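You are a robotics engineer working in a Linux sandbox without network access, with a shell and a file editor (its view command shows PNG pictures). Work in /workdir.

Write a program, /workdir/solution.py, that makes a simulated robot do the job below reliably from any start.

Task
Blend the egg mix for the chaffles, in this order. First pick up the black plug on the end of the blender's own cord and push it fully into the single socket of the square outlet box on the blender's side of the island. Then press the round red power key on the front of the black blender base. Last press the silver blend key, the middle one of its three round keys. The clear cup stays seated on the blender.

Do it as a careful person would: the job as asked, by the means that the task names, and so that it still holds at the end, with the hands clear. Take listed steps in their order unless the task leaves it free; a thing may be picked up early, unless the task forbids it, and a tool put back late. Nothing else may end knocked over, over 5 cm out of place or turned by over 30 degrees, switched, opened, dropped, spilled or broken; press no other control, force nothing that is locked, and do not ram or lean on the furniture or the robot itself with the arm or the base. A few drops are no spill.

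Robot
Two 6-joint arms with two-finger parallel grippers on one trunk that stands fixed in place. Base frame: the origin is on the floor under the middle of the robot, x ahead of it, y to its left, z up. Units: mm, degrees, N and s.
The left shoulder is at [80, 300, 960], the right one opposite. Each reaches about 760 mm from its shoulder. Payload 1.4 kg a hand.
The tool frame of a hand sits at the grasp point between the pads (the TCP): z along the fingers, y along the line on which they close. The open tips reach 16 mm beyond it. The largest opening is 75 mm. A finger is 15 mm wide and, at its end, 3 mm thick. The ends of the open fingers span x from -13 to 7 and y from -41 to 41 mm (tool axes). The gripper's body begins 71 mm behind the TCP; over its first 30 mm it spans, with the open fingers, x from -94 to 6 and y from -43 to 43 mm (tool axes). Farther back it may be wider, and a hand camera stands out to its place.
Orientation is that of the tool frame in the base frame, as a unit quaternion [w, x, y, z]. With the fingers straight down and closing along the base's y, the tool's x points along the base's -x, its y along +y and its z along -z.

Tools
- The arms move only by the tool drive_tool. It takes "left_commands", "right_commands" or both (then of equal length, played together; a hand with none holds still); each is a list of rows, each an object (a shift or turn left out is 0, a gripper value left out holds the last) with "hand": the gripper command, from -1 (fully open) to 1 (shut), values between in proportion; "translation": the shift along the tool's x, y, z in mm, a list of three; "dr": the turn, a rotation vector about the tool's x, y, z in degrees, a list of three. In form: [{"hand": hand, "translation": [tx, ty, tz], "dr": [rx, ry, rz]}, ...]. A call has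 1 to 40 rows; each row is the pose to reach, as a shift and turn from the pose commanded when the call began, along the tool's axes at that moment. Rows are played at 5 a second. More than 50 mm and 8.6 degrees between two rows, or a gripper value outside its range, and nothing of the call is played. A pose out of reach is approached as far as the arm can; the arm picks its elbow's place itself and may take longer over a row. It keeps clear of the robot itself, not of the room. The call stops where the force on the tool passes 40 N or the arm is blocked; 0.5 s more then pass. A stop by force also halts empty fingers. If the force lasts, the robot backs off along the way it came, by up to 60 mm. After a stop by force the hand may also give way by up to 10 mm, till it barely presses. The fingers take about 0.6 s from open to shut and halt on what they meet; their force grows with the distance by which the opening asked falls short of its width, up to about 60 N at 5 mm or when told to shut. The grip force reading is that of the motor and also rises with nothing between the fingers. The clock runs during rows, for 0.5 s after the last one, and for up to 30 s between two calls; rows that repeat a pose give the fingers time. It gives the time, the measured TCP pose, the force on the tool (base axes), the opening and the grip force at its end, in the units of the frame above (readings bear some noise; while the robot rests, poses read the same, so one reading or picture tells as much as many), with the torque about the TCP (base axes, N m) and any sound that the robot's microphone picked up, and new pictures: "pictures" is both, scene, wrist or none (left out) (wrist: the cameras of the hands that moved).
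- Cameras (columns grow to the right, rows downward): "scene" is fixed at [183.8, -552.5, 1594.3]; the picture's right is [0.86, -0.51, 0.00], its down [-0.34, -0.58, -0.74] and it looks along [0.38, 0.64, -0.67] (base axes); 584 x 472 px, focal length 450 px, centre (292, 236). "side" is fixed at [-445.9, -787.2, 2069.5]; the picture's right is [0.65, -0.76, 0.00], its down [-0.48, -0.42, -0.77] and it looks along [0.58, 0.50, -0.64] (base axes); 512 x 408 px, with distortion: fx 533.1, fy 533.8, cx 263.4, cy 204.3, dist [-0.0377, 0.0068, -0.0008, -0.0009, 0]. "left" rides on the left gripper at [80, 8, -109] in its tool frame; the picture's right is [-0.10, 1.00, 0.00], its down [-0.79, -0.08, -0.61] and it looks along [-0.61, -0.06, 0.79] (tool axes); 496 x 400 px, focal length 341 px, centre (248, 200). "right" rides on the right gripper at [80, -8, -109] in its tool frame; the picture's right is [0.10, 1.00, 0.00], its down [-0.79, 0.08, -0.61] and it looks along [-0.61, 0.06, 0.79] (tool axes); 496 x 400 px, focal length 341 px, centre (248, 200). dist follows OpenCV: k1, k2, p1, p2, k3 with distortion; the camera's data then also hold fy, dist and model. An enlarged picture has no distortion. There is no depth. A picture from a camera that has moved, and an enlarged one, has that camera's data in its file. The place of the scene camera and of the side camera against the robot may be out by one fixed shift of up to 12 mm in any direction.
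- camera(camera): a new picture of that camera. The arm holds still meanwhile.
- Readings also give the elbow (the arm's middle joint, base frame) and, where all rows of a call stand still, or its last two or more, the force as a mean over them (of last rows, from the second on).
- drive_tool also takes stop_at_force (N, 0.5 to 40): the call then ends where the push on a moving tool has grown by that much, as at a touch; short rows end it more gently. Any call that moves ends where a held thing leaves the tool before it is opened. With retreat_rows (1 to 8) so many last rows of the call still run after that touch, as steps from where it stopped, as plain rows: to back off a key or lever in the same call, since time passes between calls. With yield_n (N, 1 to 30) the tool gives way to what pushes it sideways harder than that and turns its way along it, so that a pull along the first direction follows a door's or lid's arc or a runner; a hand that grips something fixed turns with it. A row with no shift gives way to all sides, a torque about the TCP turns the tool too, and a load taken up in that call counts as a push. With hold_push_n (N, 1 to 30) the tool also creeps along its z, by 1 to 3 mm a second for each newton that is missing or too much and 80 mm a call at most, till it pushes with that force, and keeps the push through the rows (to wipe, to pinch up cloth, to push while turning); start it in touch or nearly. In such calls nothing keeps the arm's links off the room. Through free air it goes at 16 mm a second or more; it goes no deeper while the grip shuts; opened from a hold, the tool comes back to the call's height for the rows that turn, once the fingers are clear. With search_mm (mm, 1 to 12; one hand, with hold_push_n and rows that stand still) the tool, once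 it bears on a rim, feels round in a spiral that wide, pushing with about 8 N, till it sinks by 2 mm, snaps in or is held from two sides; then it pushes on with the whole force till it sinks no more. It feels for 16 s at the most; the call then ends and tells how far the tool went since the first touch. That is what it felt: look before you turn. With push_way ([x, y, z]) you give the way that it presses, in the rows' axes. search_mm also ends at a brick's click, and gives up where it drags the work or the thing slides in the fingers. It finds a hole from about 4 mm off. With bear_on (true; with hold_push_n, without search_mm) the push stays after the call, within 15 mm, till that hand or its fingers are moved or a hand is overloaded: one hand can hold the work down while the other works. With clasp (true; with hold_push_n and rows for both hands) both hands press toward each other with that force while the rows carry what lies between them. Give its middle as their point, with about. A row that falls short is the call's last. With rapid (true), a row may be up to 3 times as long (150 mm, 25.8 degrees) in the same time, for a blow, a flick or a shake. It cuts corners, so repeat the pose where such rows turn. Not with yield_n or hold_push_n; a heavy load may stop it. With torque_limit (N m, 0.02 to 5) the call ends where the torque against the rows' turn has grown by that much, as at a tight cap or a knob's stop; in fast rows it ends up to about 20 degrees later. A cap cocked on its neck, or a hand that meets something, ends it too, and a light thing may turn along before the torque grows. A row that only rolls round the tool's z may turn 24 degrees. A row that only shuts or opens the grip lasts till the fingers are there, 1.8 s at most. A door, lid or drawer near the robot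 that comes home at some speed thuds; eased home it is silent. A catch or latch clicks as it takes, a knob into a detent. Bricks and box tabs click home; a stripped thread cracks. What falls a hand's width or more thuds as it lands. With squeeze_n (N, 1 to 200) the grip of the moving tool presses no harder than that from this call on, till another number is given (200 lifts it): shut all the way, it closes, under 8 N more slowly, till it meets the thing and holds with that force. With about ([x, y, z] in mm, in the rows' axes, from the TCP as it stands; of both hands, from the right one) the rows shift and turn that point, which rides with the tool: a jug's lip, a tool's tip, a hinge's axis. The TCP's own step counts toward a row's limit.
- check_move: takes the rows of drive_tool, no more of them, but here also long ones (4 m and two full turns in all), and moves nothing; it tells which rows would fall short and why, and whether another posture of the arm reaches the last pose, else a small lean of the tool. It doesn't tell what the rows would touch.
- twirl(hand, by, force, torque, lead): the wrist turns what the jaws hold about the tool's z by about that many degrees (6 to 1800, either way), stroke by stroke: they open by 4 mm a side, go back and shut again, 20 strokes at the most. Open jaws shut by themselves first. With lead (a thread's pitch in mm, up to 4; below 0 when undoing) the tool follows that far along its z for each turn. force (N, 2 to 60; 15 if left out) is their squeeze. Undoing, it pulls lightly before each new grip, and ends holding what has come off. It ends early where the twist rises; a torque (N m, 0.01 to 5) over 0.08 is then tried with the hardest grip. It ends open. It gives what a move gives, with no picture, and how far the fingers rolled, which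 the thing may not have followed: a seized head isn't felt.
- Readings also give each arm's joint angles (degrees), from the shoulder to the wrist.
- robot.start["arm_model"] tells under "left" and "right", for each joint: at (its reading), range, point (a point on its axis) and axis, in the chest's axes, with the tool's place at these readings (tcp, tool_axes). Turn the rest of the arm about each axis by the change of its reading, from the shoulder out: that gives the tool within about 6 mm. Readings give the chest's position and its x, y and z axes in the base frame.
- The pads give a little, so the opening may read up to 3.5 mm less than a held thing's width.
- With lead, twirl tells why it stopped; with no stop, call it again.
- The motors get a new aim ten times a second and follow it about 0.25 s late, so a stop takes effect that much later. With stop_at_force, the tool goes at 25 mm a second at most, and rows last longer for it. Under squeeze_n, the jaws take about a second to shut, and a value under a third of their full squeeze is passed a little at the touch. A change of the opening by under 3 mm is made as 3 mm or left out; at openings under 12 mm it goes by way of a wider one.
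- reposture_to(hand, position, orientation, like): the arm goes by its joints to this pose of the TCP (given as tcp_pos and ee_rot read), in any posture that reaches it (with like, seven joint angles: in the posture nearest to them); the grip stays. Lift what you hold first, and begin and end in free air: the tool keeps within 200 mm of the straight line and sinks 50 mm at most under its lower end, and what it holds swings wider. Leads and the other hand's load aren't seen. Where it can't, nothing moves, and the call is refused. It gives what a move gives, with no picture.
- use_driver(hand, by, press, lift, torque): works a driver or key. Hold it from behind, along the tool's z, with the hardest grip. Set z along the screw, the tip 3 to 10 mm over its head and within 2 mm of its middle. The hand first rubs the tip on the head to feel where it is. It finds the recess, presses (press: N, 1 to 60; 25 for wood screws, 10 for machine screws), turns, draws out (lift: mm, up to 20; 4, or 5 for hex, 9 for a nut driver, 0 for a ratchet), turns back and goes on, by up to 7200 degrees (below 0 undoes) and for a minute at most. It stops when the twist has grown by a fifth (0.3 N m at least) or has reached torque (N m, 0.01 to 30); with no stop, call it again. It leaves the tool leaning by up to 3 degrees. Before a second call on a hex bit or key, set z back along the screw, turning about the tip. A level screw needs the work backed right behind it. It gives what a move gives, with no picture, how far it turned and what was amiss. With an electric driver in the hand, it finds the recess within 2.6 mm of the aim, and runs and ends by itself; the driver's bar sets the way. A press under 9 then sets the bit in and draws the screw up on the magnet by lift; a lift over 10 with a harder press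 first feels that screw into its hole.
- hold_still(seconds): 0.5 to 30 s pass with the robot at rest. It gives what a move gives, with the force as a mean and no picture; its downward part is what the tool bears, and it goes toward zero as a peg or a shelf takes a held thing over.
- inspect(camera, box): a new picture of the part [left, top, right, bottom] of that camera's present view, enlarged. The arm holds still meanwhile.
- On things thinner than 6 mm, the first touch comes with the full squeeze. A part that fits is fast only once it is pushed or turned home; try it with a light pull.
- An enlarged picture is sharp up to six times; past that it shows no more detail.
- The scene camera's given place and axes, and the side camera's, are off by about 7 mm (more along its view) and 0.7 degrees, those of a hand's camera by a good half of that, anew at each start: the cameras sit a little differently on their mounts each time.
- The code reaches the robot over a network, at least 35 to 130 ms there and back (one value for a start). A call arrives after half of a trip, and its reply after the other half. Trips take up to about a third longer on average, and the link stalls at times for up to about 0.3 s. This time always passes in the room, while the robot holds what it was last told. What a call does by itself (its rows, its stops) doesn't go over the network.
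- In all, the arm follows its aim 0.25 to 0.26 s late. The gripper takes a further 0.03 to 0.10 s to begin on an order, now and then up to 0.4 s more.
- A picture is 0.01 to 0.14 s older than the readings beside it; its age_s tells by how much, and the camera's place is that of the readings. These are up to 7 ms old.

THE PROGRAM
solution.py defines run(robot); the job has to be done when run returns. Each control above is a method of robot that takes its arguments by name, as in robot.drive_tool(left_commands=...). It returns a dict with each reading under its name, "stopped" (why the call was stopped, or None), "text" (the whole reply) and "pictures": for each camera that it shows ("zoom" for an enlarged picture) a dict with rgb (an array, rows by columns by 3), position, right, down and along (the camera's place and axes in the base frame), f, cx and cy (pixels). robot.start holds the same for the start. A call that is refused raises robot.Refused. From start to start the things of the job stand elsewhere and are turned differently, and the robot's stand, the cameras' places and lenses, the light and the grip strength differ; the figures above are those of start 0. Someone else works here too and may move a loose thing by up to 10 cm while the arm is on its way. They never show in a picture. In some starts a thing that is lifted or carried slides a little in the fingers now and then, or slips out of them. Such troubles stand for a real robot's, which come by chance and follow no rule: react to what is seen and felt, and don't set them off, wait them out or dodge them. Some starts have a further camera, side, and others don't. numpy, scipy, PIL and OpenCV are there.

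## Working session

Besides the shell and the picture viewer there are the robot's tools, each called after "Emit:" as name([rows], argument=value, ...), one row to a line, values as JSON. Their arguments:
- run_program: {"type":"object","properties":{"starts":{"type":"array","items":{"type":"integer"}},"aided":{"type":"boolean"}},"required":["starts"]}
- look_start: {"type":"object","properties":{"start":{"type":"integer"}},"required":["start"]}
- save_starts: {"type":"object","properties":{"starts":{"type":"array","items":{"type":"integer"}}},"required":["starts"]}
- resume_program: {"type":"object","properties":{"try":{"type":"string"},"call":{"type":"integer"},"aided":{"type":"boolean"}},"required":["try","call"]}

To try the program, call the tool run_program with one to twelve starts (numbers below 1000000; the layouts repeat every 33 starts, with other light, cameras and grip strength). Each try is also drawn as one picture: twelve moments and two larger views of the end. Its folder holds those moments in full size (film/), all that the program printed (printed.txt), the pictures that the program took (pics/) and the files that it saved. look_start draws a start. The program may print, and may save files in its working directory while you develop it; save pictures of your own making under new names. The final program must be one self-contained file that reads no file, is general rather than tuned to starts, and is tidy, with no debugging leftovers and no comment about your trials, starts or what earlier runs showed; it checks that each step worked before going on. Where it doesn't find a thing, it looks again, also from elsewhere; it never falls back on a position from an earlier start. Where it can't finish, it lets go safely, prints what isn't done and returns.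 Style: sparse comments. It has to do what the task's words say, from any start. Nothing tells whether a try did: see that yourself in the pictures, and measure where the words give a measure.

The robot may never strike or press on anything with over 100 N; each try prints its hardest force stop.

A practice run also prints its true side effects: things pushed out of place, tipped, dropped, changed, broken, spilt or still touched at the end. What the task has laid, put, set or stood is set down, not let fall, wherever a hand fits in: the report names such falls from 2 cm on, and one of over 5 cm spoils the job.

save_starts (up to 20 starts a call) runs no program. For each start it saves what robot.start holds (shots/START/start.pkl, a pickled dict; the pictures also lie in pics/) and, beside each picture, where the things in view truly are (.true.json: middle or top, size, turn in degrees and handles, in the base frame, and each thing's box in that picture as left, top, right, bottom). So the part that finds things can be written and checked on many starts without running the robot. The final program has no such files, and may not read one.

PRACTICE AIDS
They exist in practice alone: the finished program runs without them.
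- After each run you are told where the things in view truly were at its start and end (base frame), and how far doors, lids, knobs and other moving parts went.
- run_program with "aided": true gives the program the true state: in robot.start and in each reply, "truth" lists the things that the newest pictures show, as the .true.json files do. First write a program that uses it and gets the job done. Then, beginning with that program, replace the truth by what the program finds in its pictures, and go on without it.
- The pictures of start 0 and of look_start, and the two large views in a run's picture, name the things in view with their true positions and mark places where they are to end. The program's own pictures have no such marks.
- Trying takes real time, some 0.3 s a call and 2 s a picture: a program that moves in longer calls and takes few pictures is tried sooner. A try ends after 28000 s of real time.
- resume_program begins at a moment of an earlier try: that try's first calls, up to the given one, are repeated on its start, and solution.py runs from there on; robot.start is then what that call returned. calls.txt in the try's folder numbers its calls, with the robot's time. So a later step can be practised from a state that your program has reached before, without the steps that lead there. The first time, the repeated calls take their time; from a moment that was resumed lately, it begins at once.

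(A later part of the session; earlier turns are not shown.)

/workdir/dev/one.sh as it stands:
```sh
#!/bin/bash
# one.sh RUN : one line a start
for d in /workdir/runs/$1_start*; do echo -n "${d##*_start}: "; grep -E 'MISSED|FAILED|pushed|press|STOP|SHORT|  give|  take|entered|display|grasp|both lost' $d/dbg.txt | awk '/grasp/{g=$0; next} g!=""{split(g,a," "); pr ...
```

Emit:
run_program(starts=[81,114,116,127,147,149,150,126,102,129,145,104], aided=true)

```text
start 81: the program ran to its end; ended at 183 s after 133 calls; force stops 0; side effects: none; picture: runs/039_start81/film.png
truly, at the start (base frame, mm): blender plug middle [600.0, 139.0, 929.0], turned 33.0 degrees; socket middle [624.0, 349.0, 948.0], turned 135.0 degrees; power key middle [655.0, -51.0, 1016.0], slid to -0.0 (shut 0.0, open 2.0); blend key middle [682.0, -75.0, 1016.0], slid to -0.0 (shut 0.0, open 2.0); blender cord middle [669.0, 151.0, 928.0]; measuring jug middle [747.0, 422.0, 986.0], turned 135.0 degrees; pulse key middle [710.0, -98.0, 1016.0], slid to -0.0 (shut 0.0, open 2.0)
truly, at the end (base frame, mm): blender plug middle [624.0, 349.0, 974.0], turned 135.0 degrees; socket middle [624.0, 349.0, 948.0], turned 135.0 degrees; power key middle [655.0, -51.0, 1016.0], slid to -0.0 (shut 0.0, open 2.0); blend key middle [682.0, -75.0, 1016.0], slid to -0.0 (shut 0.0, open 2.0); blender cord middle [630.0, 233.0, 950.0]; pulse key middle [710.0, -98.0, 1016.0], slid to -0.0 (shut 0.0, open 2.0); measuring jug middle [747.0, 422.0, 986.0], turned 135.0 degrees
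truly, parts that move: power key slides from 0 (shut) to 2 (open) mm: -0 at the start, -0 to -0 on the way, -0 at the end; blend key slides from 0 (shut) to 2 (open) mm: -0 at the start, -0 to -0 on the way, -0 at the end; pulse key slides from 0 (shut) to 2 (open) mm: -0 at the start, -0 to -0 on the way, -0 at the end

start 114: the program ran to its end; ended at 462 s after 319 calls; force stops 0; side effects: none; picture: runs/039_start114/film.png
truly, at the start (base frame, mm): blender plug middle [600.0, 139.0, 929.0], turned 33.0 degrees; socket middle [624.0, 349.0, 948.0], turned 135.0 degrees; power key middle [655.0, -51.0, 1016.0], slid to -0.0 (shut 0.0, open 2.0); blend key middle [682.0, -75.0, 1016.0], slid to -0.0 (shut 0.0, open 2.0); blender cord middle [669.0, 151.0, 928.0]; measuring jug middle [747.0, 422.0, 986.0], turned 135.0 degrees; pulse key middle [710.0, -98.0, 1016.0], slid to -0.0 (shut 0.0, open 2.0)
truly, at the end (base frame, mm): blender plug middle [624.0, 349.0, 974.0], turned -45.0 degrees; socket middle [624.0, 349.0, 948.0], turned 135.0 degrees; power key middle [655.0, -51.0, 1016.0], slid to -0.0 (shut 0.0, open 2.0); blend key middle [682.0, -75.0, 1016.0], slid to -0.0 (shut 0.0, open 2.0); blender cord middle [688.0, 224.0, 949.0]; pulse key middle [710.0, -98.0, 1016.0], slid to -0.0 (shut 0.0, open 2.0); measuring jug middle [747.0, 422.0, 986.0], turned 135.0 degrees
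truly, parts that move: power key slides from 0 (shut) to 2 (open) mm: -0 at the start, -0 to -0 on the way, -0 at the end; blend key slides from 0 (shut) to 2 (open) mm: -0 at the start, -0 to -0 on the way, -0 at the end; pulse key slides from 0 (shut) to 2 (open) mm: -0 at the start, -0 to -0 on the way, -0 at the end

start 116: the program ran to its end; ended at 270 s after 201 calls; force stops 0; side effects: none; picture: runs/039_start116/film.png
truly, at the start (base frame, mm): blender plug middle [640.0, 163.0, 928.0], turned 53.0 degrees; socket middle [624.0, 349.0, 948.0], turned 135.0 degrees; power key middle [655.0, -51.0, 1016.0], slid to -0.0 (shut 0.0, open 2.0); blend key middle [682.0, -75.0, 1016.0], slid to -0.0 (shut 0.0, open 2.0); blender cord middle [688.0, 162.0, 931.0]; measuring jug middle [747.0, 422.0, 986.0], turned 135.0 degrees; pulse key middle [710.0, -98.0, 1016.0], slid to -0.0 (shut 0.0, open 2.0)
truly, at the end (base frame, mm): blender plug middle [624.0, 349.0, 974.0], turned 135.0 degrees; socket middle [624.0, 349.0, 948.0], turned 135.0 degrees; power key middle [655.0, -51.0, 1016.0], slid to -0.0 (shut 0.0, open 2.0); blend key middle [682.0, -75.0, 1016.0], slid to -0.0 (shut 0.0, open 2.0); blender cord middle [606.0, 245.0, 938.0]; pulse key middle [710.0, -98.0, 1016.0], slid to -0.0 (shut 0.0, open 2.0); measuring jug middle [747.0, 422.0, 986.0], turned 135.0 degrees
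truly, parts that move: power key slides from 0 (shut) to 2 (open) mm: -0 at the start, -0 to -0 on the way, -0 at the end; blend key slides from 0 (shut) to 2 (open) mm: -0 at the start, -0 to -0 on the way, -0 at the end; pulse key slides from 0 (shut) to 2 (open) mm: -0 at the start, -0 to -0 on the way, -0 at the end

start 127: the program ran to its end; ended at 288 s after 209 calls; force stops 0; side effects: none; picture: runs/039_start127/film.png
truly, at the start (base frame, mm): blender plug middle [569.0, 7.0, 930.0], turned -109.0 degrees; socket middle [660.0, 313.0, 948.0], turned 135.0 degrees; power key middle [691.0, -86.0, 1016.0], slid to -0.0 (shut 0.0, open 2.0); blend key middle [718.0, -110.0, 1016.0], slid to -0.0 (shut 0.0, open 2.0); blender cord middle [631.0, 98.0, 890.0]; pulse key middle [745.0, -134.0, 1016.0], slid to -0.0 (shut 0.0, open 2.0); measuring jug middle [783.0, 387.0, 986.0], turned 135.0 degrees
truly, at the end (base frame, mm): blender plug middle [660.0, 313.0, 974.0], turned 135.0 degrees; socket middle [660.0, 313.0, 948.0], turned 135.0 degrees; power key middle [691.0, -86.0, 1016.0], slid to -0.0 (shut 0.0, open 2.0); blend key middle [718.0, -110.0, 1016.0], slid to -0.0 (shut 0.0, open 2.0); blender cord middle [735.0, 190.0, 947.0]; pulse key middle [745.0, -134.0, 1016.0], slid to -0.0 (shut 0.0, open 2.0); measuring jug middle [783.0, 387.0, 986.0], turned 135.0 degrees
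truly, parts that move: power key slides from 0 (shut) to 2 (open) mm: -0 at the start, -0 to -0 on the way, -0 at the end; blend key slides from 0 (shut) to 2 (open) mm: -0 at the start, -0 to -0 on the way, -0 at the end; pulse key slides from 0 (shut) to 2 (open) mm: -0 at the start, -0 to -0 on the way, -0 at the end

start 147: the program ran to its end; ended at 163 s after 124 calls; force stops 0; side effects: none; picture: runs/039_start147/film.png
truly, at the start (base frame, mm): blender plug middle [600.0, 139.0, 929.0], turned 33.0 degrees; socket middle [624.0, 349.0, 948.0], turned 135.0 degrees; power key middle [655.0, -51.0, 1016.0], slid to -0.0 (shut 0.0, open 2.0); blend key middle [682.0, -75.0, 1016.0], slid to -0.0 (shut 0.0, open 2.0); blender cord middle [669.0, 151.0, 928.0]; measuring jug middle [747.0, 422.0, 986.0], turned 135.0 degrees; pulse key middle [710.0, -98.0, 1016.0], slid to -0.0 (shut 0.0, open 2.0)
truly, at the end (base frame, mm): blender plug middle [624.0, 349.0, 974.0], turned 135.0 degrees; socket middle [624.0, 349.0, 948.0], turned 135.0 degrees; power key middle [655.0, -51.0, 1016.0], slid to -0.0 (shut 0.0, open 2.0); blend key middle [682.0, -75.0, 1016.0], slid to -0.0 (shut 0.0, open 2.0); blender cord middle [599.0, 233.0, 948.0]; pulse key middle [710.0, -98.0, 1016.0], slid to -0.0 (shut 0.0, open 2.0); measuring jug middle [747.0, 422.0, 986.0], turned 135.0 degrees
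truly, parts that move: power key slides from 0 (shut) to 2 (open) mm: -0 at the start, -0 to -0 on the way, -0 at the end; blend key slides from 0 (shut) to 2 (open) mm: -0 at the start, -0 to -0 on the way, -0 at the end; pulse key slides from 0 (shut) to 2 (open) mm: -0 at the start, -0 to -0 on the way, -0 at the end

start 149: the program ran to its end; ended at 223 s after 176 calls; force stops 1, the hardest at 40 N; side effects: none; picture: runs/039_start149/film.png
truly, at the start (base frame, mm): blender plug middle [640.0, 163.0, 928.0], turned 53.0 degrees; socket middle [624.0, 349.0, 948.0], turned 135.0 degrees; power key middle [655.0, -51.0, 1016.0], slid to -0.0 (shut 0.0, open 2.0); blend key middle [682.0, -75.0, 1016.0], slid to -0.0 (shut 0.0, open 2.0); blender cord middle [688.0, 162.0, 931.0]; measuring jug middle [747.0, 422.0, 986.0], turned 135.0 degrees; pulse key middle [710.0, -98.0, 1016.0], slid to -0.0 (shut 0.0, open 2.0)
truly, at the end (base frame, mm): blender plug middle [624.0, 349.0, 974.0], turned 135.0 degrees; socket middle [624.0, 349.0, 948.0], turned 135.0 degrees; power key middle [655.0, -51.0, 1016.0], slid to -0.0 (shut 0.0, open 2.0); blend key middle [682.0, -75.0, 1016.0], slid to -0.0 (shut 0.0, open 2.0); blender cord middle [607.0, 245.0, 937.0]; pulse key middle [710.0, -98.0, 1016.0], slid to -0.0 (shut 0.0, open 2.0); measuring jug middle [747.0, 422.0, 986.0], turned 135.0 degrees
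truly, parts that move: power key slides from 0 (shut) to 2 (open) mm: -0 at the start, -0 to -0 on the way, -0 at the end; blend key slides from 0 (shut) to 2 (open) mm: -0 at the start, -0 to -0 on the way, -0 at the end; pulse key slides from 0 (shut) to 2 (open) mm: -0 at the start, -0 to -0 on the way, -0 at the end

start 150: the program ran to its end; ended at 143 s after 109 calls; force stops 0; side effects: none; picture: runs/039_start150/film.png
truly, at the start (base frame, mm): blender plug middle [540.0, -25.0, 929.0], turned 129.0 degrees; socket middle [624.0, 278.0, 948.0], turned 135.0 degrees; power key middle [655.0, -122.0, 1016.0], slid to -0.0 (shut 0.0, open 2.0); blend key middle [682.0, -145.0, 1016.0], slid to -0.0 (shut 0.0, open 2.0); blender cord middle [583.0, 52.0, 879.0]; pulse key middle [710.0, -169.0, 1016.0], slid to -0.0 (shut 0.0, open 2.0); measuring jug middle [747.0, 351.0, 986.0], turned 135.0 degrees; blender base middle [740.0, -74.0, 1020.0], turned 139.0 degrees
truly, at the end (base frame, mm): blender plug middle [591.0, 81.0, 517.0], turned -120.0 degrees; socket middle [624.0, 278.0, 948.0], turned 135.0 degrees; power key middle [655.0, -122.0, 1016.0], slid to -0.0 (shut 0.0, open 2.0); blend key middle [682.0, -145.0, 1016.0], slid to -0.0 (shut 0.0, open 2.0); pulse key middle [710.0, -169.0, 1016.0], slid to -0.0 (shut 0.0, open 2.0); blender lid middle [756.0, -60.0, 1107.0], turned 139.0 degrees; blender base middle [740.0, -74.0, 1020.0], turned 139.0 degrees; blender cup middle [756.0, -60.0, 1195.0], turned 139.0 degrees; blender cord middle [596.0, 94.0, 764.0]
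truly, parts that move: power key slides from 0 (shut) to 2 (open) mm: -0 at the start, -0 to -0 on the way, -0 at the end; blend key slides from 0 (shut) to 2 (open) mm: -0 at the start, -0 to -0 on the way, -0 at the end; pulse key slides from 0 (shut) to 2 (open) mm: -0 at the start, -0 to -0 on the way, -0 at the end
Not done: the plug was not found

start 126: the program ran to its end; ended at 267 s after 210 calls; force stops 0; side effects: none; picture: runs/039_start126/film.png
truly, at the start (base frame, mm): blender plug middle [481.0, 32.0, 947.0], turned 96.0 degrees; socket middle [554.0, 349.0, 948.0], turned 135.0 degrees; power key middle [585.0, -51.0, 1016.0], slid to -0.0 (shut 0.0, open 2.0); blend key middle [612.0, -75.0, 1016.0], slid to -0.0 (shut 0.0, open 2.0); blender cord middle [552.0, 109.0, 938.0]; pulse key middle [639.0, -98.0, 1016.0], slid to -0.0 (shut 0.0, open 2.0); measuring jug middle [677.0, 422.0, 986.0], turned 135.0 degrees; blender base middle [669.0, -3.0, 1020.0], turned 139.0 degrees
truly, at the end (base frame, mm): blender plug middle [553.0, 349.0, 974.0], turned 135.0 degrees; socket middle [554.0, 349.0, 948.0], turned 135.0 degrees; power key middle [585.0, -51.0, 1016.0], slid to -0.0 (shut 0.0, open 2.0); blend key middle [612.0, -75.0, 1016.0], slid to -0.0 (shut 0.0, open 2.0); blender cord middle [612.0, 230.0, 953.0]; pulse key middle [639.0, -98.0, 1016.0], slid to -0.0 (shut 0.0, open 2.0); measuring jug middle [677.0, 422.0, 986.0], turned 135.0 degrees; blender lid middle [686.0, 10.0, 1107.0], turned 139.0 degrees; blender base middle [669.0, -3.0, 1020.0], turned 139.0 degrees; blender cup middle [686.0, 10.0, 1195.0], turned 139.0 degrees
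truly, parts that move: power key slides from 0 (shut) to 2 (open) mm: -0 at the start, -0 to -0 on the way, -0 at the end; blend key slides from 0 (shut) to 2 (open) mm: -0 at the start, -0 to -0 on the way, -0 at the end; pulse key slides from 0 (shut) to 2 (open) mm: -0 at the start, -0 to -0 on the way, -0 at the end

start 102: the program ran to its end; ended at 154 s after 112 calls; force stops 0; side effects: none; picture: runs/039_start102/film.png
truly, at the start (base frame, mm): blender plug middle [586.0, 47.0, 947.0], turned 116.0 degrees; socket middle [624.0, 349.0, 948.0], turned 135.0 degrees; power key middle [655.0, -51.0, 1016.0], slid to -0.0 (shut 0.0, open 2.0); blend key middle [682.0, -75.0, 1016.0], slid to -0.0 (shut 0.0, open 2.0); blender cord middle [662.0, 115.0, 938.0]; measuring jug middle [747.0, 422.0, 986.0], turned 135.0 degrees; pulse key middle [710.0, -98.0, 1016.0], slid to -0.0 (shut 0.0, open 2.0)
truly, at the end (base frame, mm): blender plug middle [624.0, 349.0, 974.0], turned 135.0 degrees; socket middle [624.0, 349.0, 948.0], turned 135.0 degrees; power key middle [655.0, -51.0, 1016.0], slid to -0.0 (shut 0.0, open 2.0); blend key middle [682.0, -75.0, 1016.0], slid to -0.0 (shut 0.0, open 2.0); blender cord middle [700.0, 211.0, 945.0]; pulse key middle [710.0, -98.0, 1016.0], slid to -0.0 (shut 0.0, open 2.0); measuring jug middle [747.0, 422.0, 986.0], turned 135.0 degrees
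truly, parts that move: power key slides from 0 (shut) to 2 (open) mm: -0 at the start, -0 to -0 on the way, -0 at the end; blend key slides from 0 (shut) to 2 (open) mm: -0 at the start, -0 to -0 on the way, -0 at the end; pulse key slides from 0 (shut) to 2 (open) mm: -0 at the start, -0 to -0 on the way, -0 at the end

start 129: the program ran to its end; ended at 117 s after 79 calls; force stops 0; side effects: none; picture: runs/039_start129/film.png
truly, at the start (base frame, mm): blender plug middle [640.0, 146.0, 947.0], turned 62.0 degrees; socket middle [589.0, 313.0, 948.0], turned 135.0 degrees; power key middle [620.0, -86.0, 1016.0], slid to -0.0 (shut 0.0, open 2.0); blend key middle [647.0, -110.0, 1016.0], slid to -0.0 (shut 0.0, open 2.0); blender cord middle [684.0, 120.0, 936.0]; measuring jug middle [712.0, 387.0, 986.0], turned 135.0 degrees; pulse key middle [674.0, -134.0, 1016.0], slid to -0.0 (shut 0.0, open 2.0); blender base middle [704.0, -38.0, 1020.0], turned 139.0 degrees
truly, at the end (base frame, mm): blender plug middle [589.0, 313.0, 974.0], turned 135.0 degrees; socket middle [589.0, 313.0, 948.0], turned 135.0 degrees; power key middle [620.0, -86.0, 1016.0], slid to -0.0 (shut 0.0, open 2.0); blend key middle [647.0, -110.0, 1016.0], slid to -0.0 (shut 0.0, open 2.0); blender cord middle [634.0, 198.0, 947.0]; pulse key middle [674.0, -134.0, 1016.0], slid to -0.0 (shut 0.0, open 2.0); measuring jug middle [712.0, 387.0, 986.0], turned 135.0 degrees; blender lid middle [721.0, -25.0, 1107.0], turned 139.0 degrees; blender base middle [704.0, -38.0, 1020.0], turned 139.0 degrees; blender cup middle [721.0, -25.0, 1195.0], turned 139.0 degrees
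truly, parts that move: power key slides from 0 (shut) to 2 (open) mm: -0 at the start, -0 to -0 on the way, -0 at the end; blend key slides from 0 (shut) to 2 (open) mm: -0 at the start, -0 to -0 on the way, -0 at the end; pulse key slides from 0 (shut) to 2 (open) mm: -0 at the start, -0 to -0 on the way, -0 at the end

start 145: the program ran to its end; ended at 228 s after 178 calls; force stops 0; side effects: none; picture: runs/039_start145/film.png
truly, at the start (base frame, mm): blender plug middle [669.0, 80.0, 947.0], turned -31.0 degrees; socket middle [660.0, 313.0, 948.0], turned 135.0 degrees; power key middle [691.0, -86.0, 1016.0], slid to -0.0 (shut 0.0, open 2.0); blend key middle [718.0, -110.0, 1016.0], slid to -0.0 (shut 0.0, open 2.0); blender cord middle [685.0, 137.0, 936.0]; pulse key middle [745.0, -134.0, 1016.0], slid to -0.0 (shut 0.0, open 2.0); measuring jug middle [783.0, 387.0, 986.0], turned 135.0 degrees
truly, at the end (base frame, mm): blender plug middle [660.0, 314.0, 974.0], turned 135.0 degrees; socket middle [660.0, 313.0, 948.0], turned 135.0 degrees; power key middle [691.0, -86.0, 1016.0], slid to -0.0 (shut 0.0, open 2.0); blend key middle [718.0, -110.0, 1016.0], slid to -0.0 (shut 0.0, open 2.0); pulse key middle [745.0, -134.0, 1016.0], slid to -0.0 (shut 0.0, open 2.0); blender cord middle [746.0, 193.0, 954.0]; measuring jug middle [783.0, 387.0, 986.0], turned 135.0 degrees
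truly, parts that move: power key slides from 0 (shut) to 2 (open) mm: -0 at the start, -0 to -0 on the way, -0 at the end; blend key slides from 0 (shut) to 2 (open) mm: -0 at the start, -0 to -0 on the way, -0 at the end; pulse key slides from 0 (shut) to 2 (open) mm: -0 at the start, -0 to -0 on the way, -0 at the end

start 104: the program ran to its end; ended at 95 s after 69 calls; force stops 0; side effects: none; picture: runs/039_start104/film.png
truly, at the start (base frame, mm): blender plug middle [516.0, 18.0, 947.0], turned -158.0 degrees; socket middle [589.0, 313.0, 948.0], turned 135.0 degrees; power key middle [620.0, -86.0, 1016.0], slid to -0.0 (shut 0.0, open 2.0); blend key middle [647.0, -110.0, 1016.0], slid to -0.0 (shut 0.0, open 2.0); blender cord middle [597.0, 104.0, 933.0]; measuring jug middle [712.0, 387.0, 986.0], turned 135.0 degrees; pulse key middle [674.0, -134.0, 1016.0], slid to -0.0 (shut 0.0, open 2.0); blender base middle [704.0, -38.0, 1020.0], turned 139.0 degrees
truly, at the end (base frame, mm): blender plug middle [589.0, 313.0, 974.0], turned 135.0 degrees; socket middle [589.0, 313.0, 948.0], turned 135.0 degrees; power key middle [620.0, -86.0, 1016.0], slid to -0.0 (shut 0.0, open 2.0); blend key middle [647.0, -110.0, 1016.0], slid to -0.0 (shut 0.0, open 2.0); pulse key middle [674.0, -134.0, 1016.0], slid to -0.0 (shut 0.0, open 2.0); blender cord middle [666.0, 181.0, 943.0]; measuring jug middle [712.0, 387.0, 986.0], turned 135.0 degrees; blender base middle [704.0, -38.0, 1020.0], turned 139.0 degrees; blender lid middle [721.0, -25.0, 1107.0], turned 139.0 degrees; blender cup middle [721.0, -25.0, 1195.0], turned 139.0 degrees
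truly, parts that move: power key slides from 0 (shut) to 2 (open) mm: -0 at the start, -0 to -0 on the way, -0 at the end; blend key slides from 0 (shut) to 2 (open) mm: -0 at the start, -0 to -0 on the way, -0 at the end; pulse key slides from 0 (shut) to 2 (open) mm: -0 at the start, -0 to -0 on the way, -0 at the end
```

```bash
cd /workdir; dev/one.sh 039; grep -H -E "reach |far " runs/039_*/dbg.txt | cut -c1-120
```

```text
102: G(30@19) F40 [MISSED the plug slipped out of the fingers] G(30@19) e e P29:snap:0.07 k9R k9RUN 
104: G(20@18) e P29:snap:-0.44 k9R k9RUN 
114: G(9@59) [MISSED the plug cannot be handed over] G(9@59) [MISSED the plug gives way before the fingers] G(9@58) give [MISSED the plug is held out of reach] give take [MISSED the plug is held out of reach] take e s P29:0.23: s P33:nan: s P37:nan: s P40:snap:nan k9R k9RUN 
116: G(9@59) [MISSED the plug gives way before the fingers] G(9@59) give take e s P29:snap:-0.38 k9R k9RUN 
126: G(30@19) F40 [MISSED the plug slipped out of the fingers] G(30@18) give take give take [MISSED the plug gives way before the fingers] take e P29:snap:-0.03 k9R k9RUN 
127: G(20@19) give take [MISSED the plug cannot be lined up with the socket] [MISSED the plug cannot be lined up with the socket] give take give take e s P29:snap:-0.59 k9R k9RUN 
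129: G(30@19) e P29:snap:-0.72 k9R k9RUN 
145: G(20@18) give take give take [MISSED the plug gives way before the fingers] take e s P29:snap:0.16 k9R k9RUN 
147: G(9@59) give take e s P29:snap:-0.3 k9R k9R k9RUN 
149: G(9@59) give take e F40 P29:snap:-0.22 k9D k9R k9R k9RUN 
150: G(20@18) F40 [MISSED the plug slipped out of the fingers] [FAILED the plug was not found] Not done: the plug was not found 
81: G(9@59) give take e P29:snap:-0.64 k9R k9RUN 
runs/039_start114/dbg.txt:   reach 20.87 12.4 (np.float64(92.66838531416842), np.float64(3.566568487572834))
runs/039_start114/dbg.txt:   reach -100.0 96.66 (np.float64(106.52507220129851), np.float64(11.064191351909573))
runs/039_start114/dbg.txt:   far right 35.71 7.58
runs/039_start114/dbg.txt:   far right 42.45 7.84
runs/039_start114/dbg.txt:   far right 43.12 8.52
runs/039_start114/dbg.txt:   far right 40.29 7.18
runs/039_start114/dbg.txt:   far right 44.81 6.52
runs/039_start114/dbg.txt:   far left 25.27 4.33
runs/039_start114/dbg.txt:   far right 53.59 8.05
runs/039_start114/dbg.txt:   far left 29.84 5.39
runs/039_start114/dbg.txt:   far right 52.41 7.86
runs/039_start114/dbg.txt:   far left 30.26 5.28
runs/039_start114/dbg.txt:   far right 44.33 6.91
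runs/039_start114/dbg.txt:   far left 29.07 4.3
```

```bash
cd /workdir; ls; wc -l src/*.py; cat src/f_job.py
```

```text
dev
pics
runs
shots
solution.py
src
src_bak_014
start0
view
   93 src/a_geom.py
  122 src/b_shape.py
  285 src/c_view.py
   80 src/cc_things.py
  222 src/d_arm.py
  130 src/e_find.py
  226 src/ee_plan.py
  544 src/f_job.py
 1702 total
# ----------------------------------------------------------------- the job

HIGH = WORKTOP + 165


class Job(Planner):
    def __init__(self, robot):
        super().__init__(Arm(robot, 'left'), Arm(robot, 'right'))
        self.robot = robot  #DBG
        self.panel = self.last_seen = self.errors = None
        self.misses = 0

    def other(self, arm):
        return self.right if arm is self.left else self.left

    # Getting about

    def travel(self, arm, goal, **options):
        """Go to a pose by a way above the things on the worktop."""
        ways = [goal]
        if norm((goal - arm.pose)[:2, 3]) > 40:
            ways[:0] = [arm.raised(T, HIGH) for T in (arm.pose, goal) if T[2, 3] < HIGH - 20]
        arm.move(*ways, step=45, turn=8, **options)

    def go_look(self, arm, at, azimuth, dip, distance):
        for T in arm.lookouts(at, azimuth, dip, distance):
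            if T[2, 3] > HIGH - 40 and self.clearance(T) > 45:
                self.travel(arm, T, grip=OPEN)
                return True
        return False

    def park(self, arm):
        side = np.sign(arm.points[0, 1])
        self.travel(arm, pose([380, side * 290, HIGH + 20], pointing(0, 35)))

    # Finding

    def survey(self):
        for arm in (self.left, self.right):
            x, y, _ = arm.pose[:3, 3]
            arm.move(pose([min(x - 20, 350), y, HIGH], pointing(0, 25)), step=45, grip=OPEN)
            arm.calibrated = arm.calibrated or arm.calibrate(arm.look())
        for y, azimuth in ((310, 0), (420, 15), (200, -15), (310, -25)):
            if self.socket is None and self.go_look(self.left, np.array([600, y, WORKTOP + PLATE_HEIGHT]), azimuth, 38, 340):
                self.socket = find_socket(self.left)
        if self.socket is None:
            raise Failed('the socket was not found')
        self.find_blender()
        self.errors = self.left.error, self.right.error
        tr('survey', self)  #DBG

    def find_blender(self):
        lookouts = [([650, y, WORKTOP + KEY_HEIGHT], azimuth) for y, azimuth in ((-110, 32), (-30, 45), (-200, 15), (-110, 50))]
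        if self.panel is not None:
            lookouts.insert(0, (self.panel[:3, 3], heading(-self.panel[:3, 2]) - 10))
        for at, azimuth in lookouts:
            panel = find_panel(self.right) if self.go_look(self.right, np.array(at), azimuth, 18, 330) else None
            if panel is not None:
                self.panel = panel
                self.blender = pose([*panel[:2, 3], WORKTOP], rot(Z * heading(panel[:3, 0]))) @ pose(Y * BASE_BEHIND_KEYS)
                return
        raise Failed('the keys of the blender were not found')

    def search(self, at, ways):
        """Look for the plug near a place with both hands' cameras; gives (score, its pose for the left hand, its cord)."""
        ahead = heading(self.blender[:3, 0])
        arms = [arm for arm, (turn, dip) in zip((self.left, self.right), ways) if self.go_look(arm, at, ahead + turn, dip, 340)]
        guesses = [guess for arm in arms for guess in plug_guesses(arm.zoom(at, 235), at, self.blender)]
        best = 0.0, None, None
        for score, guess in distinct(guesses, 35, 3):
            if score > 0.5 and best[0] < 1.2:
                views = [arm.zoom(apply(guess, PLUG.middle) + Z * 22, 175) for arm in arms]
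                matches, plugs = match_plug(views, guess)
                cord, evidence = trace_cord(views, plugs)
                total = np.mean(matches) + evidence[:12].mean() - 0.15 * (len(views) < 2)
                for v, T, m in zip(views, plugs, matches): tr(f'guess {score:.2f} {m:.2f} {total:.2f} x{cord[4, 0]:.0f}', self, T, v if total > 0.9 else None, pts=apply(T, cord))  #DBG
                if total > best[0]:
                    turn = HALF_TURN if cord[4, 0] < 0 else np.eye(4)
                    sure = np.argmax(np.cumsum(evidence - 0.27)) + 1
                    clearest = 0 if matches[0] > 0.62 else np.argmax(matches)
                    best = total, plugs[clearest] @ turn, apply(turn, cord[:sure])
        return best

    def find_plug(self):
        """Search the worktop beside the blender from one pair of lookouts after another."""
        beside, behind, before = apply(self.blender, [(-165, -10, 25), (-190, 140, 25), (-150, -120, 25)])
        usual, other, steep = ((15, 38), (92, 32)), ((-20, 30), (70, 42)), ((50, 38), (100, 40))
        searches = [(beside, usual), (beside, other), (behind, usual), (before, other), (beside, steep)]
        if self.last_seen is not None:
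            searches.insert(0, (np.r_[self.last_seen[:2], beside[2]], usual))
        best = 0.0, None, None
        for at, ways in searches:
            best = better(best, self.search(at, ways))
            if best[0] > 1.08:
                break
        self.park(self.right)
        if best[0] < 0.95:
            raise Failed('the plug was not found')
        _, plug, self.cord = best
        # A cord that comes back round the plug shows which way it is twisted.
        wrap = np.unwrap([0, *heading(self.cord[4:])], period=360)[-1]
        self.spin = self.spun(plug, Rotation.from_rotvec(-Z * np.clip(wrap, -140, 140), degrees=True).as_quat())
        return plug

    def fit_plug(self, arm, plug, span, trust, judge):
        """Fit the plug near a pose in a new picture; the other hand's fingers help if they hold it."""
        view = arm.zoom(apply(plug, PLUG.middle), 100 + span)
        other = self.other(arm)
        if other.held is None:
            holder, hand = arm, arm.pose
            found = follow(view, PLUG, plug, span, trust, judge=judge)
        else:
            holder = other
            fingers = [apply(inv(other.held), piece) for piece in finger_shape(other.width).pieces[::2]]
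            hand = follow(view, Shape(PLUG.pieces + fingers, step=1.0), plug, span, trust)[1] @ inv(other.held)
            view.hiders.append((finger_shape(other.width, 1.5), hand))
            found = follow(view, PLUG, hand @ other.held, 4, trust)
        if found[0] < 0.8 and holder.held is not None:
            found = better(found, locate(view, PLUG, hand @ swings(holder.held), 8, trust))
        elif found[0] < 0.75:
            spins = found[1] @ pose(R=rot(np.outer(range(-80, 81, 20), Z)))
            found = better(found, locate(view, PLUG, around(view, spins, (-10, 0, 10)), 8, trust, judge=judge), 0.1)
        if found[0] > 0.8 and holder is other:
            other.held = inv(hand) @ found[1]
        tr(f'see {arm.side} {quality(view, PLUG, found[1]):.2f} {likeness(view, PLUG, found[1]):.2f} off {offset(plug, found[1])}', self, found[1], view)  #DBG
        return found

    def see_plug(self, arm, plug, span, resting):
        """Find the plug near where it is expected; gives (score, pose)."""
        judge, good, least = (likeness, 0.66, 0.42) if resting else (quality, 0.75, 0.62)
        score, seen = self.fit_plug(arm, plug, span, (8, 5), judge)
        if score < good:
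            score, seen = better((score, seen), self.fit_plug(arm, plug, 2.2 * span, (12, 10), judge), 0.05)
        if score < least:
            raise Missed('the plug went out of sight')
        self.last_seen, self.spin = seen[:3, 3], self.spun(seen, self.spin)
        self.cord = (self.cord - NECK) @ plug[:3, :3].T @ seen[:3, :3] + NECK
        return score, seen

    # Holding the plug

    def close_in(self, arm, plug, grasp):
        """Bring the open fingers round the plug, looking again at each stage, and grip it."""
        resting = self.other(arm).held is None
        for span, back, leeway in ((25, 38, 1), (10, 14, 1), (6, 0, 1), (5, 0, 1), (5, 0, 1.3), (5, 0, 1.8)):
            score, plug = self.see_plug(arm, plug, span, resting)
            if resting and back:
                lift = pose(Z * np.clip(WORKTOP - apply(plug, PLUG.corners)[:, 2].min(), -12, 12) * (score > 0.55))
                plug, arm.pose = lift @ plug, lift @ arm.pose
                grasp = self.grasp(plug, arm.pose)
                facing = (plug @ grasp)[:3, :3]
            goal = plug @ grasp
            if resting:
                # A plug that leans away from a touch is not chased round.
                goal = placed(facing, PAD, apply(goal, PAD))
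                if not back and (gap(goal, plug @ grasp)[1] > 25 or gap(goal, arm.pose)[0] > 28):
                    raise Missed('the plug gives way before the fingers')
                leeway += 0 if self.seatable(inv(grasp), self.spin) else 0.6
            elif arm.spare(goal) < -3 or self.clearance(goal, 48) < 18 or gap(goal, arm.pose)[1] > 28:
                dbg('   reach', arm.spare(goal), self.clearance(goal, 48), gap(goal, arm.pose))  #DBG
                self.agree(arm, plug)
                raise Missed('the plug is held out of reach')
            miss = apply(inv(arm.pose) @ goal, PAD) - PAD
            dbg('   miss', miss)  #DBG
            if (abs(miss) < leeway * np.array([2.5, 3.5, 2.5])).all():
                break
            arm.settle(backed(goal, back), 1.5 + back / 5, step=15, grip=opening(gape(grasp)))
        else:
            raise Missed('the plug gives way before the fingers')
        arm.grip(SHUT)
        tr(f'shut {arm.width}', self)  #DBG
        if abs(arm.width + 0.8 - girth(grasp)) > (5 if girth(grasp) < 15 else 2.2):
            raise Missed('the fingers did not close squarely on the plug')
        held = inv(goal) @ plug
        across = held[:3, np.argmax(abs(held[1, :2]))] if girth(grasp) > 15 else Y
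        square = rot(np.degrees(np.cross(across, Y * np.sign(across[1]))))
        arm.held = placed(square @ held[:3, :3], apply(grasp, PAD), PAD)

    def agree(self, arm, seen):
        """Correct the right hand's pose so that the hand that sees the plug and the one that holds it place it alike."""
        holder = self.other(arm)
        apart = (holder.pose @ holder.held - seen)[:3, 3]
        self.right.pose = nudged(self.right.pose, apart if arm is self.right else -apart)

    def check_grip(self, arm):
        if arm.width < min(12, girth(inv(arm.held)) - 6):
            arm.held = None
            raise Missed('the plug slipped out of the fingers')

    def check_hold(self, arm):
        """See how the plug sits in the fingers now, unless the camera has it end on."""
        self.check_grip(arm)
        for span, trust in ((7, (5, 8)), (20, (10, 15))) if arm.sight(inv(arm.held)) > 0.45 else ():
            score, plug = self.fit_plug(arm, arm.pose @ arm.held, span, trust, quality)
            slide = apply(inv(arm.pose) @ plug @ inv(arm.held), PAD) - PAD
            if score > 0.68 and abs(slide[1]) < 7 and norm(slide) < 22:
                arm.held = inv(arm.pose) @ plug
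                dbg('   held', apply(inv(arm.held), PAD), slant(arm.held), arm.held[1, :3], 'twist', twist(self.spun(plug, self.spin)))  #DBG
                break
        plug = arm.pose @ arm.held
        self.last_seen, self.spin = plug[:3, 3], self.spun(plug, self.spin)

    def let_go(self, arm, back=75):
        arm.grip(opening(np.clip(arm.width + 24, 44, 75)))
        arm.held = None
        ways = [backed(arm.pose, distance) for distance in range(back, 45, -10)]
        arm.move(next((T for T in ways if arm.spare(T) > 2), ways[-1]), step=15)

    def put_down(self, arm):
        goal = self.laying(arm)
        self.travel(arm, nudged(goal, Z * 40))
        arm.settle(goal, 3, step=10)
        self.let_go(arm)
        self.park(arm)

    def pick(self):
        left = self.left
        left.error, self.right.error = self.errors
        plug = self.find_plug()
        grasp = self.grasp(plug)
        self.travel(left, first_look(plug, plug @ grasp))
        self.close_in(left, plug, grasp)
        left.settle(left.raised(left.pose, left.pose[2, 3] + 65), 8, step=15)
        self.check_hold(left)

    def give(self):
        """Have the right hand take the plug by its pins, so that the left one can take a better hold.

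        If the plug swings on the way, the left hand keeps it, and the hand-over has to be planned anew.
        """
        left, right = self.left, self.right
        plans = self.giving(left.held)
        if not plans:
            self.spin = -self.spin
            plans = self.giving(left.held)
        if not plans:
            self.put_down(left)
            raise Missed('the plug cannot be handed over')
        plug, pins = plans[self.misses // 2 % len(plans)]
        dbg('  give L', desc(plug @ inv(left.held)), 'R', desc(plug @ pins), 'cord', plug[:3, 2], 'hook', plug[:3, 0], 'pad', apply(pins, PAD)[2], len(plans))  #DBG
        goal = plug @ inv(left.held)
        left.move(left.raised(left.pose, HIGH - 20), goal, step=25)
        left.settle(goal, 5)
        self.check_hold(left)
        if gap(plug, left.pose @ left.held)[1] > 15:
            return
        plug = left.pose @ left.held
        self.travel(right, backed(plug @ pins @ STAND_OFF, 70), grip=OPEN)
        right.move(plug @ pins @ STAND_OFF)
        self.close_in(right, plug, pins)
        self.agree(right, right.pose @ right.held)
        self.let_go(left, 120)
        self.check_hold(right)

    def take(self):
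        """Take the plug back from the right hand."""
        left, right = self.left, self.right
        meetings, pins = self.meeting_poses(), inv(right.held)
        plan = self.taking(*meetings, pins, self.spin) or self.taking(*meetings, pins, -self.spin)
        if plan is None:
            self.put_down(right)
            raise Missed('the plug cannot be taken back')
        _, plug, grasp = plan
        dbg('  take L', desc(plug @ grasp), 'R', desc(plug @ inv(right.held)), 'cord', plug[:3, 2], 'hook', plug[:3, 0], apply(inv(self.blender), plug[:3, 3]).round(), girth(grasp))  #DBG
        right.settle(plug @ pins, 5, step=25)
        self.check_hold(right)
        plug = right.pose @ right.held
        left.move(backed(plug @ grasp @ STAND_OFF, 50), plug @ grasp @ STAND_OFF, grip=OPEN)
        self.close_in(left, plug, grasp)
        self.let_go(right, 120)
        self.park(right)
        self.check_hold(left)

    # Plugging in

    def view_socket(self, arm, plug, span):
        """A picture of the plug at the socket, its camera's pose corrected by the socket; None if that isn't seen."""
        view = arm.zoom((self.socket[:3, 3] + plug[:3, 3]) / 2, 75 + 2 * span + plug[2, 3] - self.socket[2, 3])
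        if arm is self.right:
            view.hiders += self.left.hiders(2.5)
        view.hiders.append((PLUG, plug))
        score, seen = follow(view, SOCKET, self.socket, span, (6, 2), 0.65)
        view.hiders.pop()
        tr(f'sock {arm.side} {score:.2f} {offset(self.socket, seen)}', self, None, view, [(SOCKET, seen)]) if span > 6 or score < 0.5 else 0  #DBG
        shift, turn = gap(arm.reading, self.socket @ inv(seen) @ arm.pose)
        if shift > 25 or turn > 9: dbg('   far', arm.side, shift, turn)  #DBG
        if score < (0.35 if gap(seen, self.socket)[0] < 7 else 0.48) or shift > 45 or turn > 13:
            return None
        view.shift(self.socket @ inv(seen))
        return view

    def see_over_socket(self, arms, span):
        """Find the held plug against the socket; gives the views that show both."""
        left = self.left
        self.check_grip(left)
        views, plugs = [], []
        for arm in arms:
            view = self.view_socket(arm, left.pose @ left.held, 6 if views else span)
            if view is not None:
                arm.pose = view.frame @ inv(arm.mount)
                view.hiders = arm.hiders() + (left.hiders(2.5) if arm is not left else [])
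                score, plug = follow(view, PLUG, left.pose @ left.held, 5 if arm is left else span, (3, 4), 0.65)
                if score <= 0.55: tr(f'both lost {score:.2f}', self, plug, view, [(PLUG, plug), (SOCKET, self.socket)])  #DBG
                if score > 0.55:
                    if arm is not left:
                        left.pose = nudged(left.pose, apply(plug, WAIST) - apply(left.pose @ left.held, WAIST))
                    left.held = inv(left.pose) @ plug
                    views.append(view)
                    plugs.append(plug)
        if len(views) > 1:
            left.held = inv(left.pose) @ fit(views, PLUG, plugs[1], (4, 4), [(0.2, 0.3)] * 2, plugs, (0.7, 0.4, 0.2))[0]
        for v in views: tr(f'both {quality(v, PLUG, left.pose @ left.held):.2f}', self, left.pose @ left.held, v, [(PLUG, left.pose @ left.held), (SOCKET, self.socket)])  #DBG
        self.last_seen = (left.pose @ left.held)[:3, 3]
        return views

    def creep(self, goal, gain):
        """Move the plug toward a goal with every joint coming from one side, so that friction acts alike each time."""
        arm = self.left
        plug = arm.pose @ arm.held
        change = offset(plug, goal) * gain
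        aim = nudged(plug, change[:3], change[3:]) @ inv(plug) @ arm.command
        joints = arm.solve(aim)[0] + np.outer((1, 1, 0.75, 0.5, 0.25, 0.1, 0, 0), [2, -2.5, -2.5, 3, 3, 3])
        arm.play(list(arm.forward(joints)[0]))

    def carry(self):
        """Bring the plug over the socket; gives the hands whose cameras see it.

        It goes high, which draws the cord onto the worktop, and past the socket, which draws a loop out of it.
        """
        left = self.left
        seated = self.seat @ inv(left.held)
        halfway, past = nudged(seated, apply(self.blender, [(120, -50, 0), (-55, -15, 0)]) - self.blender[:3, 3])
        left.move(left.raised(left.pose, WORKTOP + 215), left.raised(halfway, WORKTOP + 225),
                  left.raised(past, WORKTOP + 250), left.raised(self.hovering(), WORKTOP + 138), step=30)
        left.settle(self.hovering(), 6)
        return [self.right, left] if self.watch_socket(heading(seated[:3, 2]) + 105) else [left]

    def hovering(self):
        """The left hand's pose for a first look at the socket; it stands back where no other camera can help."""
        over = nudged(self.seat, Z * 38) @ inv(self.left.held)
        azimuth = heading(over[:3, 2])
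        return nudged(over, level(azimuth) * -30) if azimuth > 0 else over

    def watch_socket(self, azimuth):
        """Set the right hand's camera to show the socket from a side; gives whether it does."""
        arm = self.right
        arm.error = self.errors[1]
        for turn in (0, -15) if azimuth < 90 else ():
            if self.go_look(arm, self.socket[:3, 3] + Z * 20, azimuth + turn, 22, 370):
                view = arm.zoom(self.socket[:3, 3], 190)
                score, seen = locate(view, SOCKET, around(view, panned(view, self.socket), (-12, 0, 12)), 20, (6, 2))
                tr(f'sock right {score:.2f} {offset(self.socket, seen)}', self, None, view, [(SOCKET, seen)])  #DBG
                if score > 0.48:
                    arm.pose = self.socket @ inv(seen) @ arm.pose
                    return True
        return False

    def line_up(self, arms, seat):
        """Bring the pins just over the slots; gives the views that show them there."""
        left = self.left
        for step, gain in enumerate((1, 1, 1, 0.8, 0.7, 0.6, 0.6, 0.6, 0.6, 0.6)):
            views = self.see_over_socket(arms, 6 if step else 16)
            if not views:
                left.settle(self.hovering(), 4)
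                views = self.see_over_socket(arms, 32)
            if not views:
                break
            plug, goal = left.pose @ left.held, nudged(seat, Z * (23 if step else 32))
            miss, leeway = apply(plug, PIN_TIPS) - apply(goal, PIN_TIPS), max(1, step / 5)
            if step and norm(miss[:2]) < 1.1 * leeway and abs(miss[2]) < 3.5 and gap(plug, goal)[1] < 2 * leeway:
                return views
            self.creep(goal, gain)
            if (left.pose @ left.held - goal)[2, 3] > 6:
                self.creep(goal, gain)
        left.settle(nudged(left.pose, Z * 30), 8, step=10)
        left.error = self.errors[0]
        self.check_hold(left)
        raise Missed('the plug cannot be lined up with the socket')

    def push(self, start, depths, forces):
        """Push the plug down from a command, by these depths and with these forces."""
        left = self.left
        tips = apply(start @ left.held, PIN_TIPS)
        left.play([left.pushing(nudged(start, -Z * d), -Z * f, tips - Z * d) for d, f in np.broadcast(depths, forces)])

    def enter(self, arms):
        """Slip the pins into the slots under a light push; gives the command for the plug's full depth."""
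        left, sight = self.left, X
        for along in (0, 0, 2, -2, 4, -4, 6, -6):
            # What a camera tells least well is the distance along its line of sight.
            sight = level(heading(self.line_up(arms, nudged(self.seat, sight * along))[-1].frame[:3, 2]))
            start, height = left.command, (left.pose @ left.held - self.seat)[2, 3]
            self.push(start, [1, 3, 5, 6.5, 8, 9, 10, 11.5, 13, 14, 15, 14, 14], [0, 0, 0, 0, 0, 1, 2, 3, 5, 6, 7, 2, 2])
            tr('entered', self, left.pose @ left.held)  #DBG
            if (left.pose @ left.held - self.seat)[2, 3] < 14:
                return nudged(start, -Z * (height - 2))
            left.play(between(left.command, nudged(start, Z * 8), 10, 3))
        raise Missed('the pins did not find the slots')

    def standing_out(self, arms):
        """How far the plug, with its pins in the slots, stands out of the socket; nan if it isn't seen well."""
        best = 0.5, np.nan
        for view in filter(None, (self.view_socket(arm, nudged(self.seat, Z * 3), 8) for arm in arms)):
            view.hiders.append((SOCKET, self.socket))
            for up in (0, 3, 6, 10):
                plug = fit([view], PLUG, nudged(self.seat, Z * up), (0.4, 0.4, 3, 1, 1, 1), blur=(1, 0.6, 0.3))[0]
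                best = max(best, (quality(view, PLUG, plug), (plug - self.seat)[2, 3]))
            tr(f'both out {best[0]:.2f} {best[1]:.1f}', self, plug, view, [(PLUG, plug), (SOCKET, self.socket)])  #DBG
            if best[0] > 0.65:
                break
        return best[1]

    def insert(self):
        left = self.left
        arms = self.carry()
        home = self.enter(arms)
        left.heard = ''
        for force, rows in ((29, 7), (33, 3), (37, 3), (40, 3)):
            rise = np.r_[np.linspace(4, 13, 5), np.linspace(15, force, rows)]
            self.push(home, 0, np.r_[rise, force, np.linspace(force, 1, 10), 1])
            # Let go between pushes, so that a plug held askew can right itself in the slots.
            left.grip(opening(left.width + 12))
            out = self.standing_out(arms)
            dbg('pushed', force, left.heard, out)  #DBG
            if (out < 0.7 and force > 29) or ('snap' in left.heard and not out > 2.5):
                return self.let_go(left)
            left.settle(nudged(self.seat, Z * np.nan_to_num(out, nan=5)) @ inv(left.held), 1.5)
            left.grip(SHUT)
            self.check_grip(left)
        left.settle(nudged(left.pose, Z * 45), 8, step=8)
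        self.check_hold(left)
        raise Missed('the plug did not go home')

    def plug_in(self):
        left, right = self.left, self.right
        doubtful = False
        for _ in range(20):
            try:
                if right.held is not None:
                    self.take()
                elif left.held is None:
                    self.pick()
                elif doubtful or not self.seatable(left.held, self.spin):
                    self.give()
                else:
                    self.insert()
                    return self.park(left)
                doubtful = False
            except Missed as why:
                dbg('MISSED', why)  #DBG
                self.misses += 1
                doubtful = self.misses % 2 == 0
                self.clear_hands()
                if self.misses == 10:
                    raise Failed(f'the plug is not in the socket: {why}')
        raise Failed('the plug is not in the socket')

    def clear_hands(self):
        """Draw the empty hands back."""
        for arm in (self.right, self.left):
            if arm.held is None and arm.pose[2, 3] < HIGH:
                self.let_go(arm, 70)
        if self.right.held is None:
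            self.park(self.right)

    def give_up(self):
        self.clear_hands()
        for arm in (self.right, self.left):
            if arm.held is not None:
                self.put_down(arm)

    # The keys

    def see_panel(self):
        """Correct the right hand's pose by the keys, and read the display; None if they aren't there."""
        arm = self.right
        for span in (12, 30):
            view = arm.zoom(apply(self.panel, Y * 12), 120 + span)
            score, seen = follow(view, PANEL, self.panel, span, (8, 3))
            tr(f'panel {score:.2f} {offset(self.panel, seen)} {apply(inv(seen) @ arm.pose, FINGERTIP)}', self, None, view if score < 0.7 else None, [(PANEL, seen)])  #DBG
            if score > 0.7:
                arm.pose = self.panel @ inv(seen) @ arm.pose
                return read_display(view, seen)

    def touching(self, key):
        """The right hand's pose with its tips on a key."""
        turn, tilt = combinations((0, -10, 10, -20, -30), (66, 60, 72, 54))
        hands = placed(pointing(heading(-self.panel[:3, 2]) + turn, tilt), FINGERTIP, apply(self.panel, KEYS[key]))
        spare = self.right.spare(backed(hands, -20), backed(hands, 60))
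        return hands[np.argmax(np.minimum(spare, 10) - 0.2 * abs(turn) - 0.2 * abs(tilt - 66))]

    def display(self):
        """Come to rest before the keys and read the display."""
        for _ in range(3):
            rest = backed(self.touching('power'), 75)
            if gap(self.right.pose, rest)[0] > 12:
                self.right.move(rest, grip=SHUT)
            lit = self.see_panel()
            if lit is not None:
                return lit
            self.find_blender()
        raise Failed('the keys went out of sight')

    def tap(self, key, force):
        arm, touch = self.right, self.touching(key)
        arm.move(backed(touch, 30), grip=SHUT)
        for _ in range(4):
            if self.see_panel() is None:
                return
            if norm(apply(inv(backed(touch, 10)) @ arm.pose, FINGERTIP) - FINGERTIP) < 2.5:
                break
            arm.settle(backed(touch, 10))
        start, way = arm.command, touch[:3, 2]
        bottom = backed(start, (arm.pose - touch)[:3, 3] @ way - 2)
        forces = np.r_[1:force, [force] * 4, force - 2:0:-2]
        push = [arm.pushing(bottom, way * f, apply(touch, FINGERTIP)) for f in forces]
        arm.heard = ''  #DBG
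        # A sudden push or release makes the soft arm bounce on the key, which then switches twice.
        arm.play(between(start, bottom, 4, 5) + push + between(bottom, start, 4, 5) + [backed(start, 15), backed(start, 50)])
        tr(f'press {force} {arm.heard}', self)  #DBG

    def press(self, key, wanted):
        """Tap a key, gently at first, till the display shows that it took."""
        self.display()
        for force in (9, 9, 10, 11, 13, 15):
            self.tap(key, force)
            if self.display() == wanted:
                return
        raise Failed(f'the blender did not answer its {key} key')


def run(robot):
    job = Job(robot)
    try:
        job.survey()
        job.plug_in()
        job.find_blender()
        job.press('power', READY)
        job.press('blend', RUNNING)
        job.park(job.right)
    except (Failed, robot.Refused) as why:
        print('Not done:', why)
        dbg('FAILED', why)  #DBG
        job.give_up()
```

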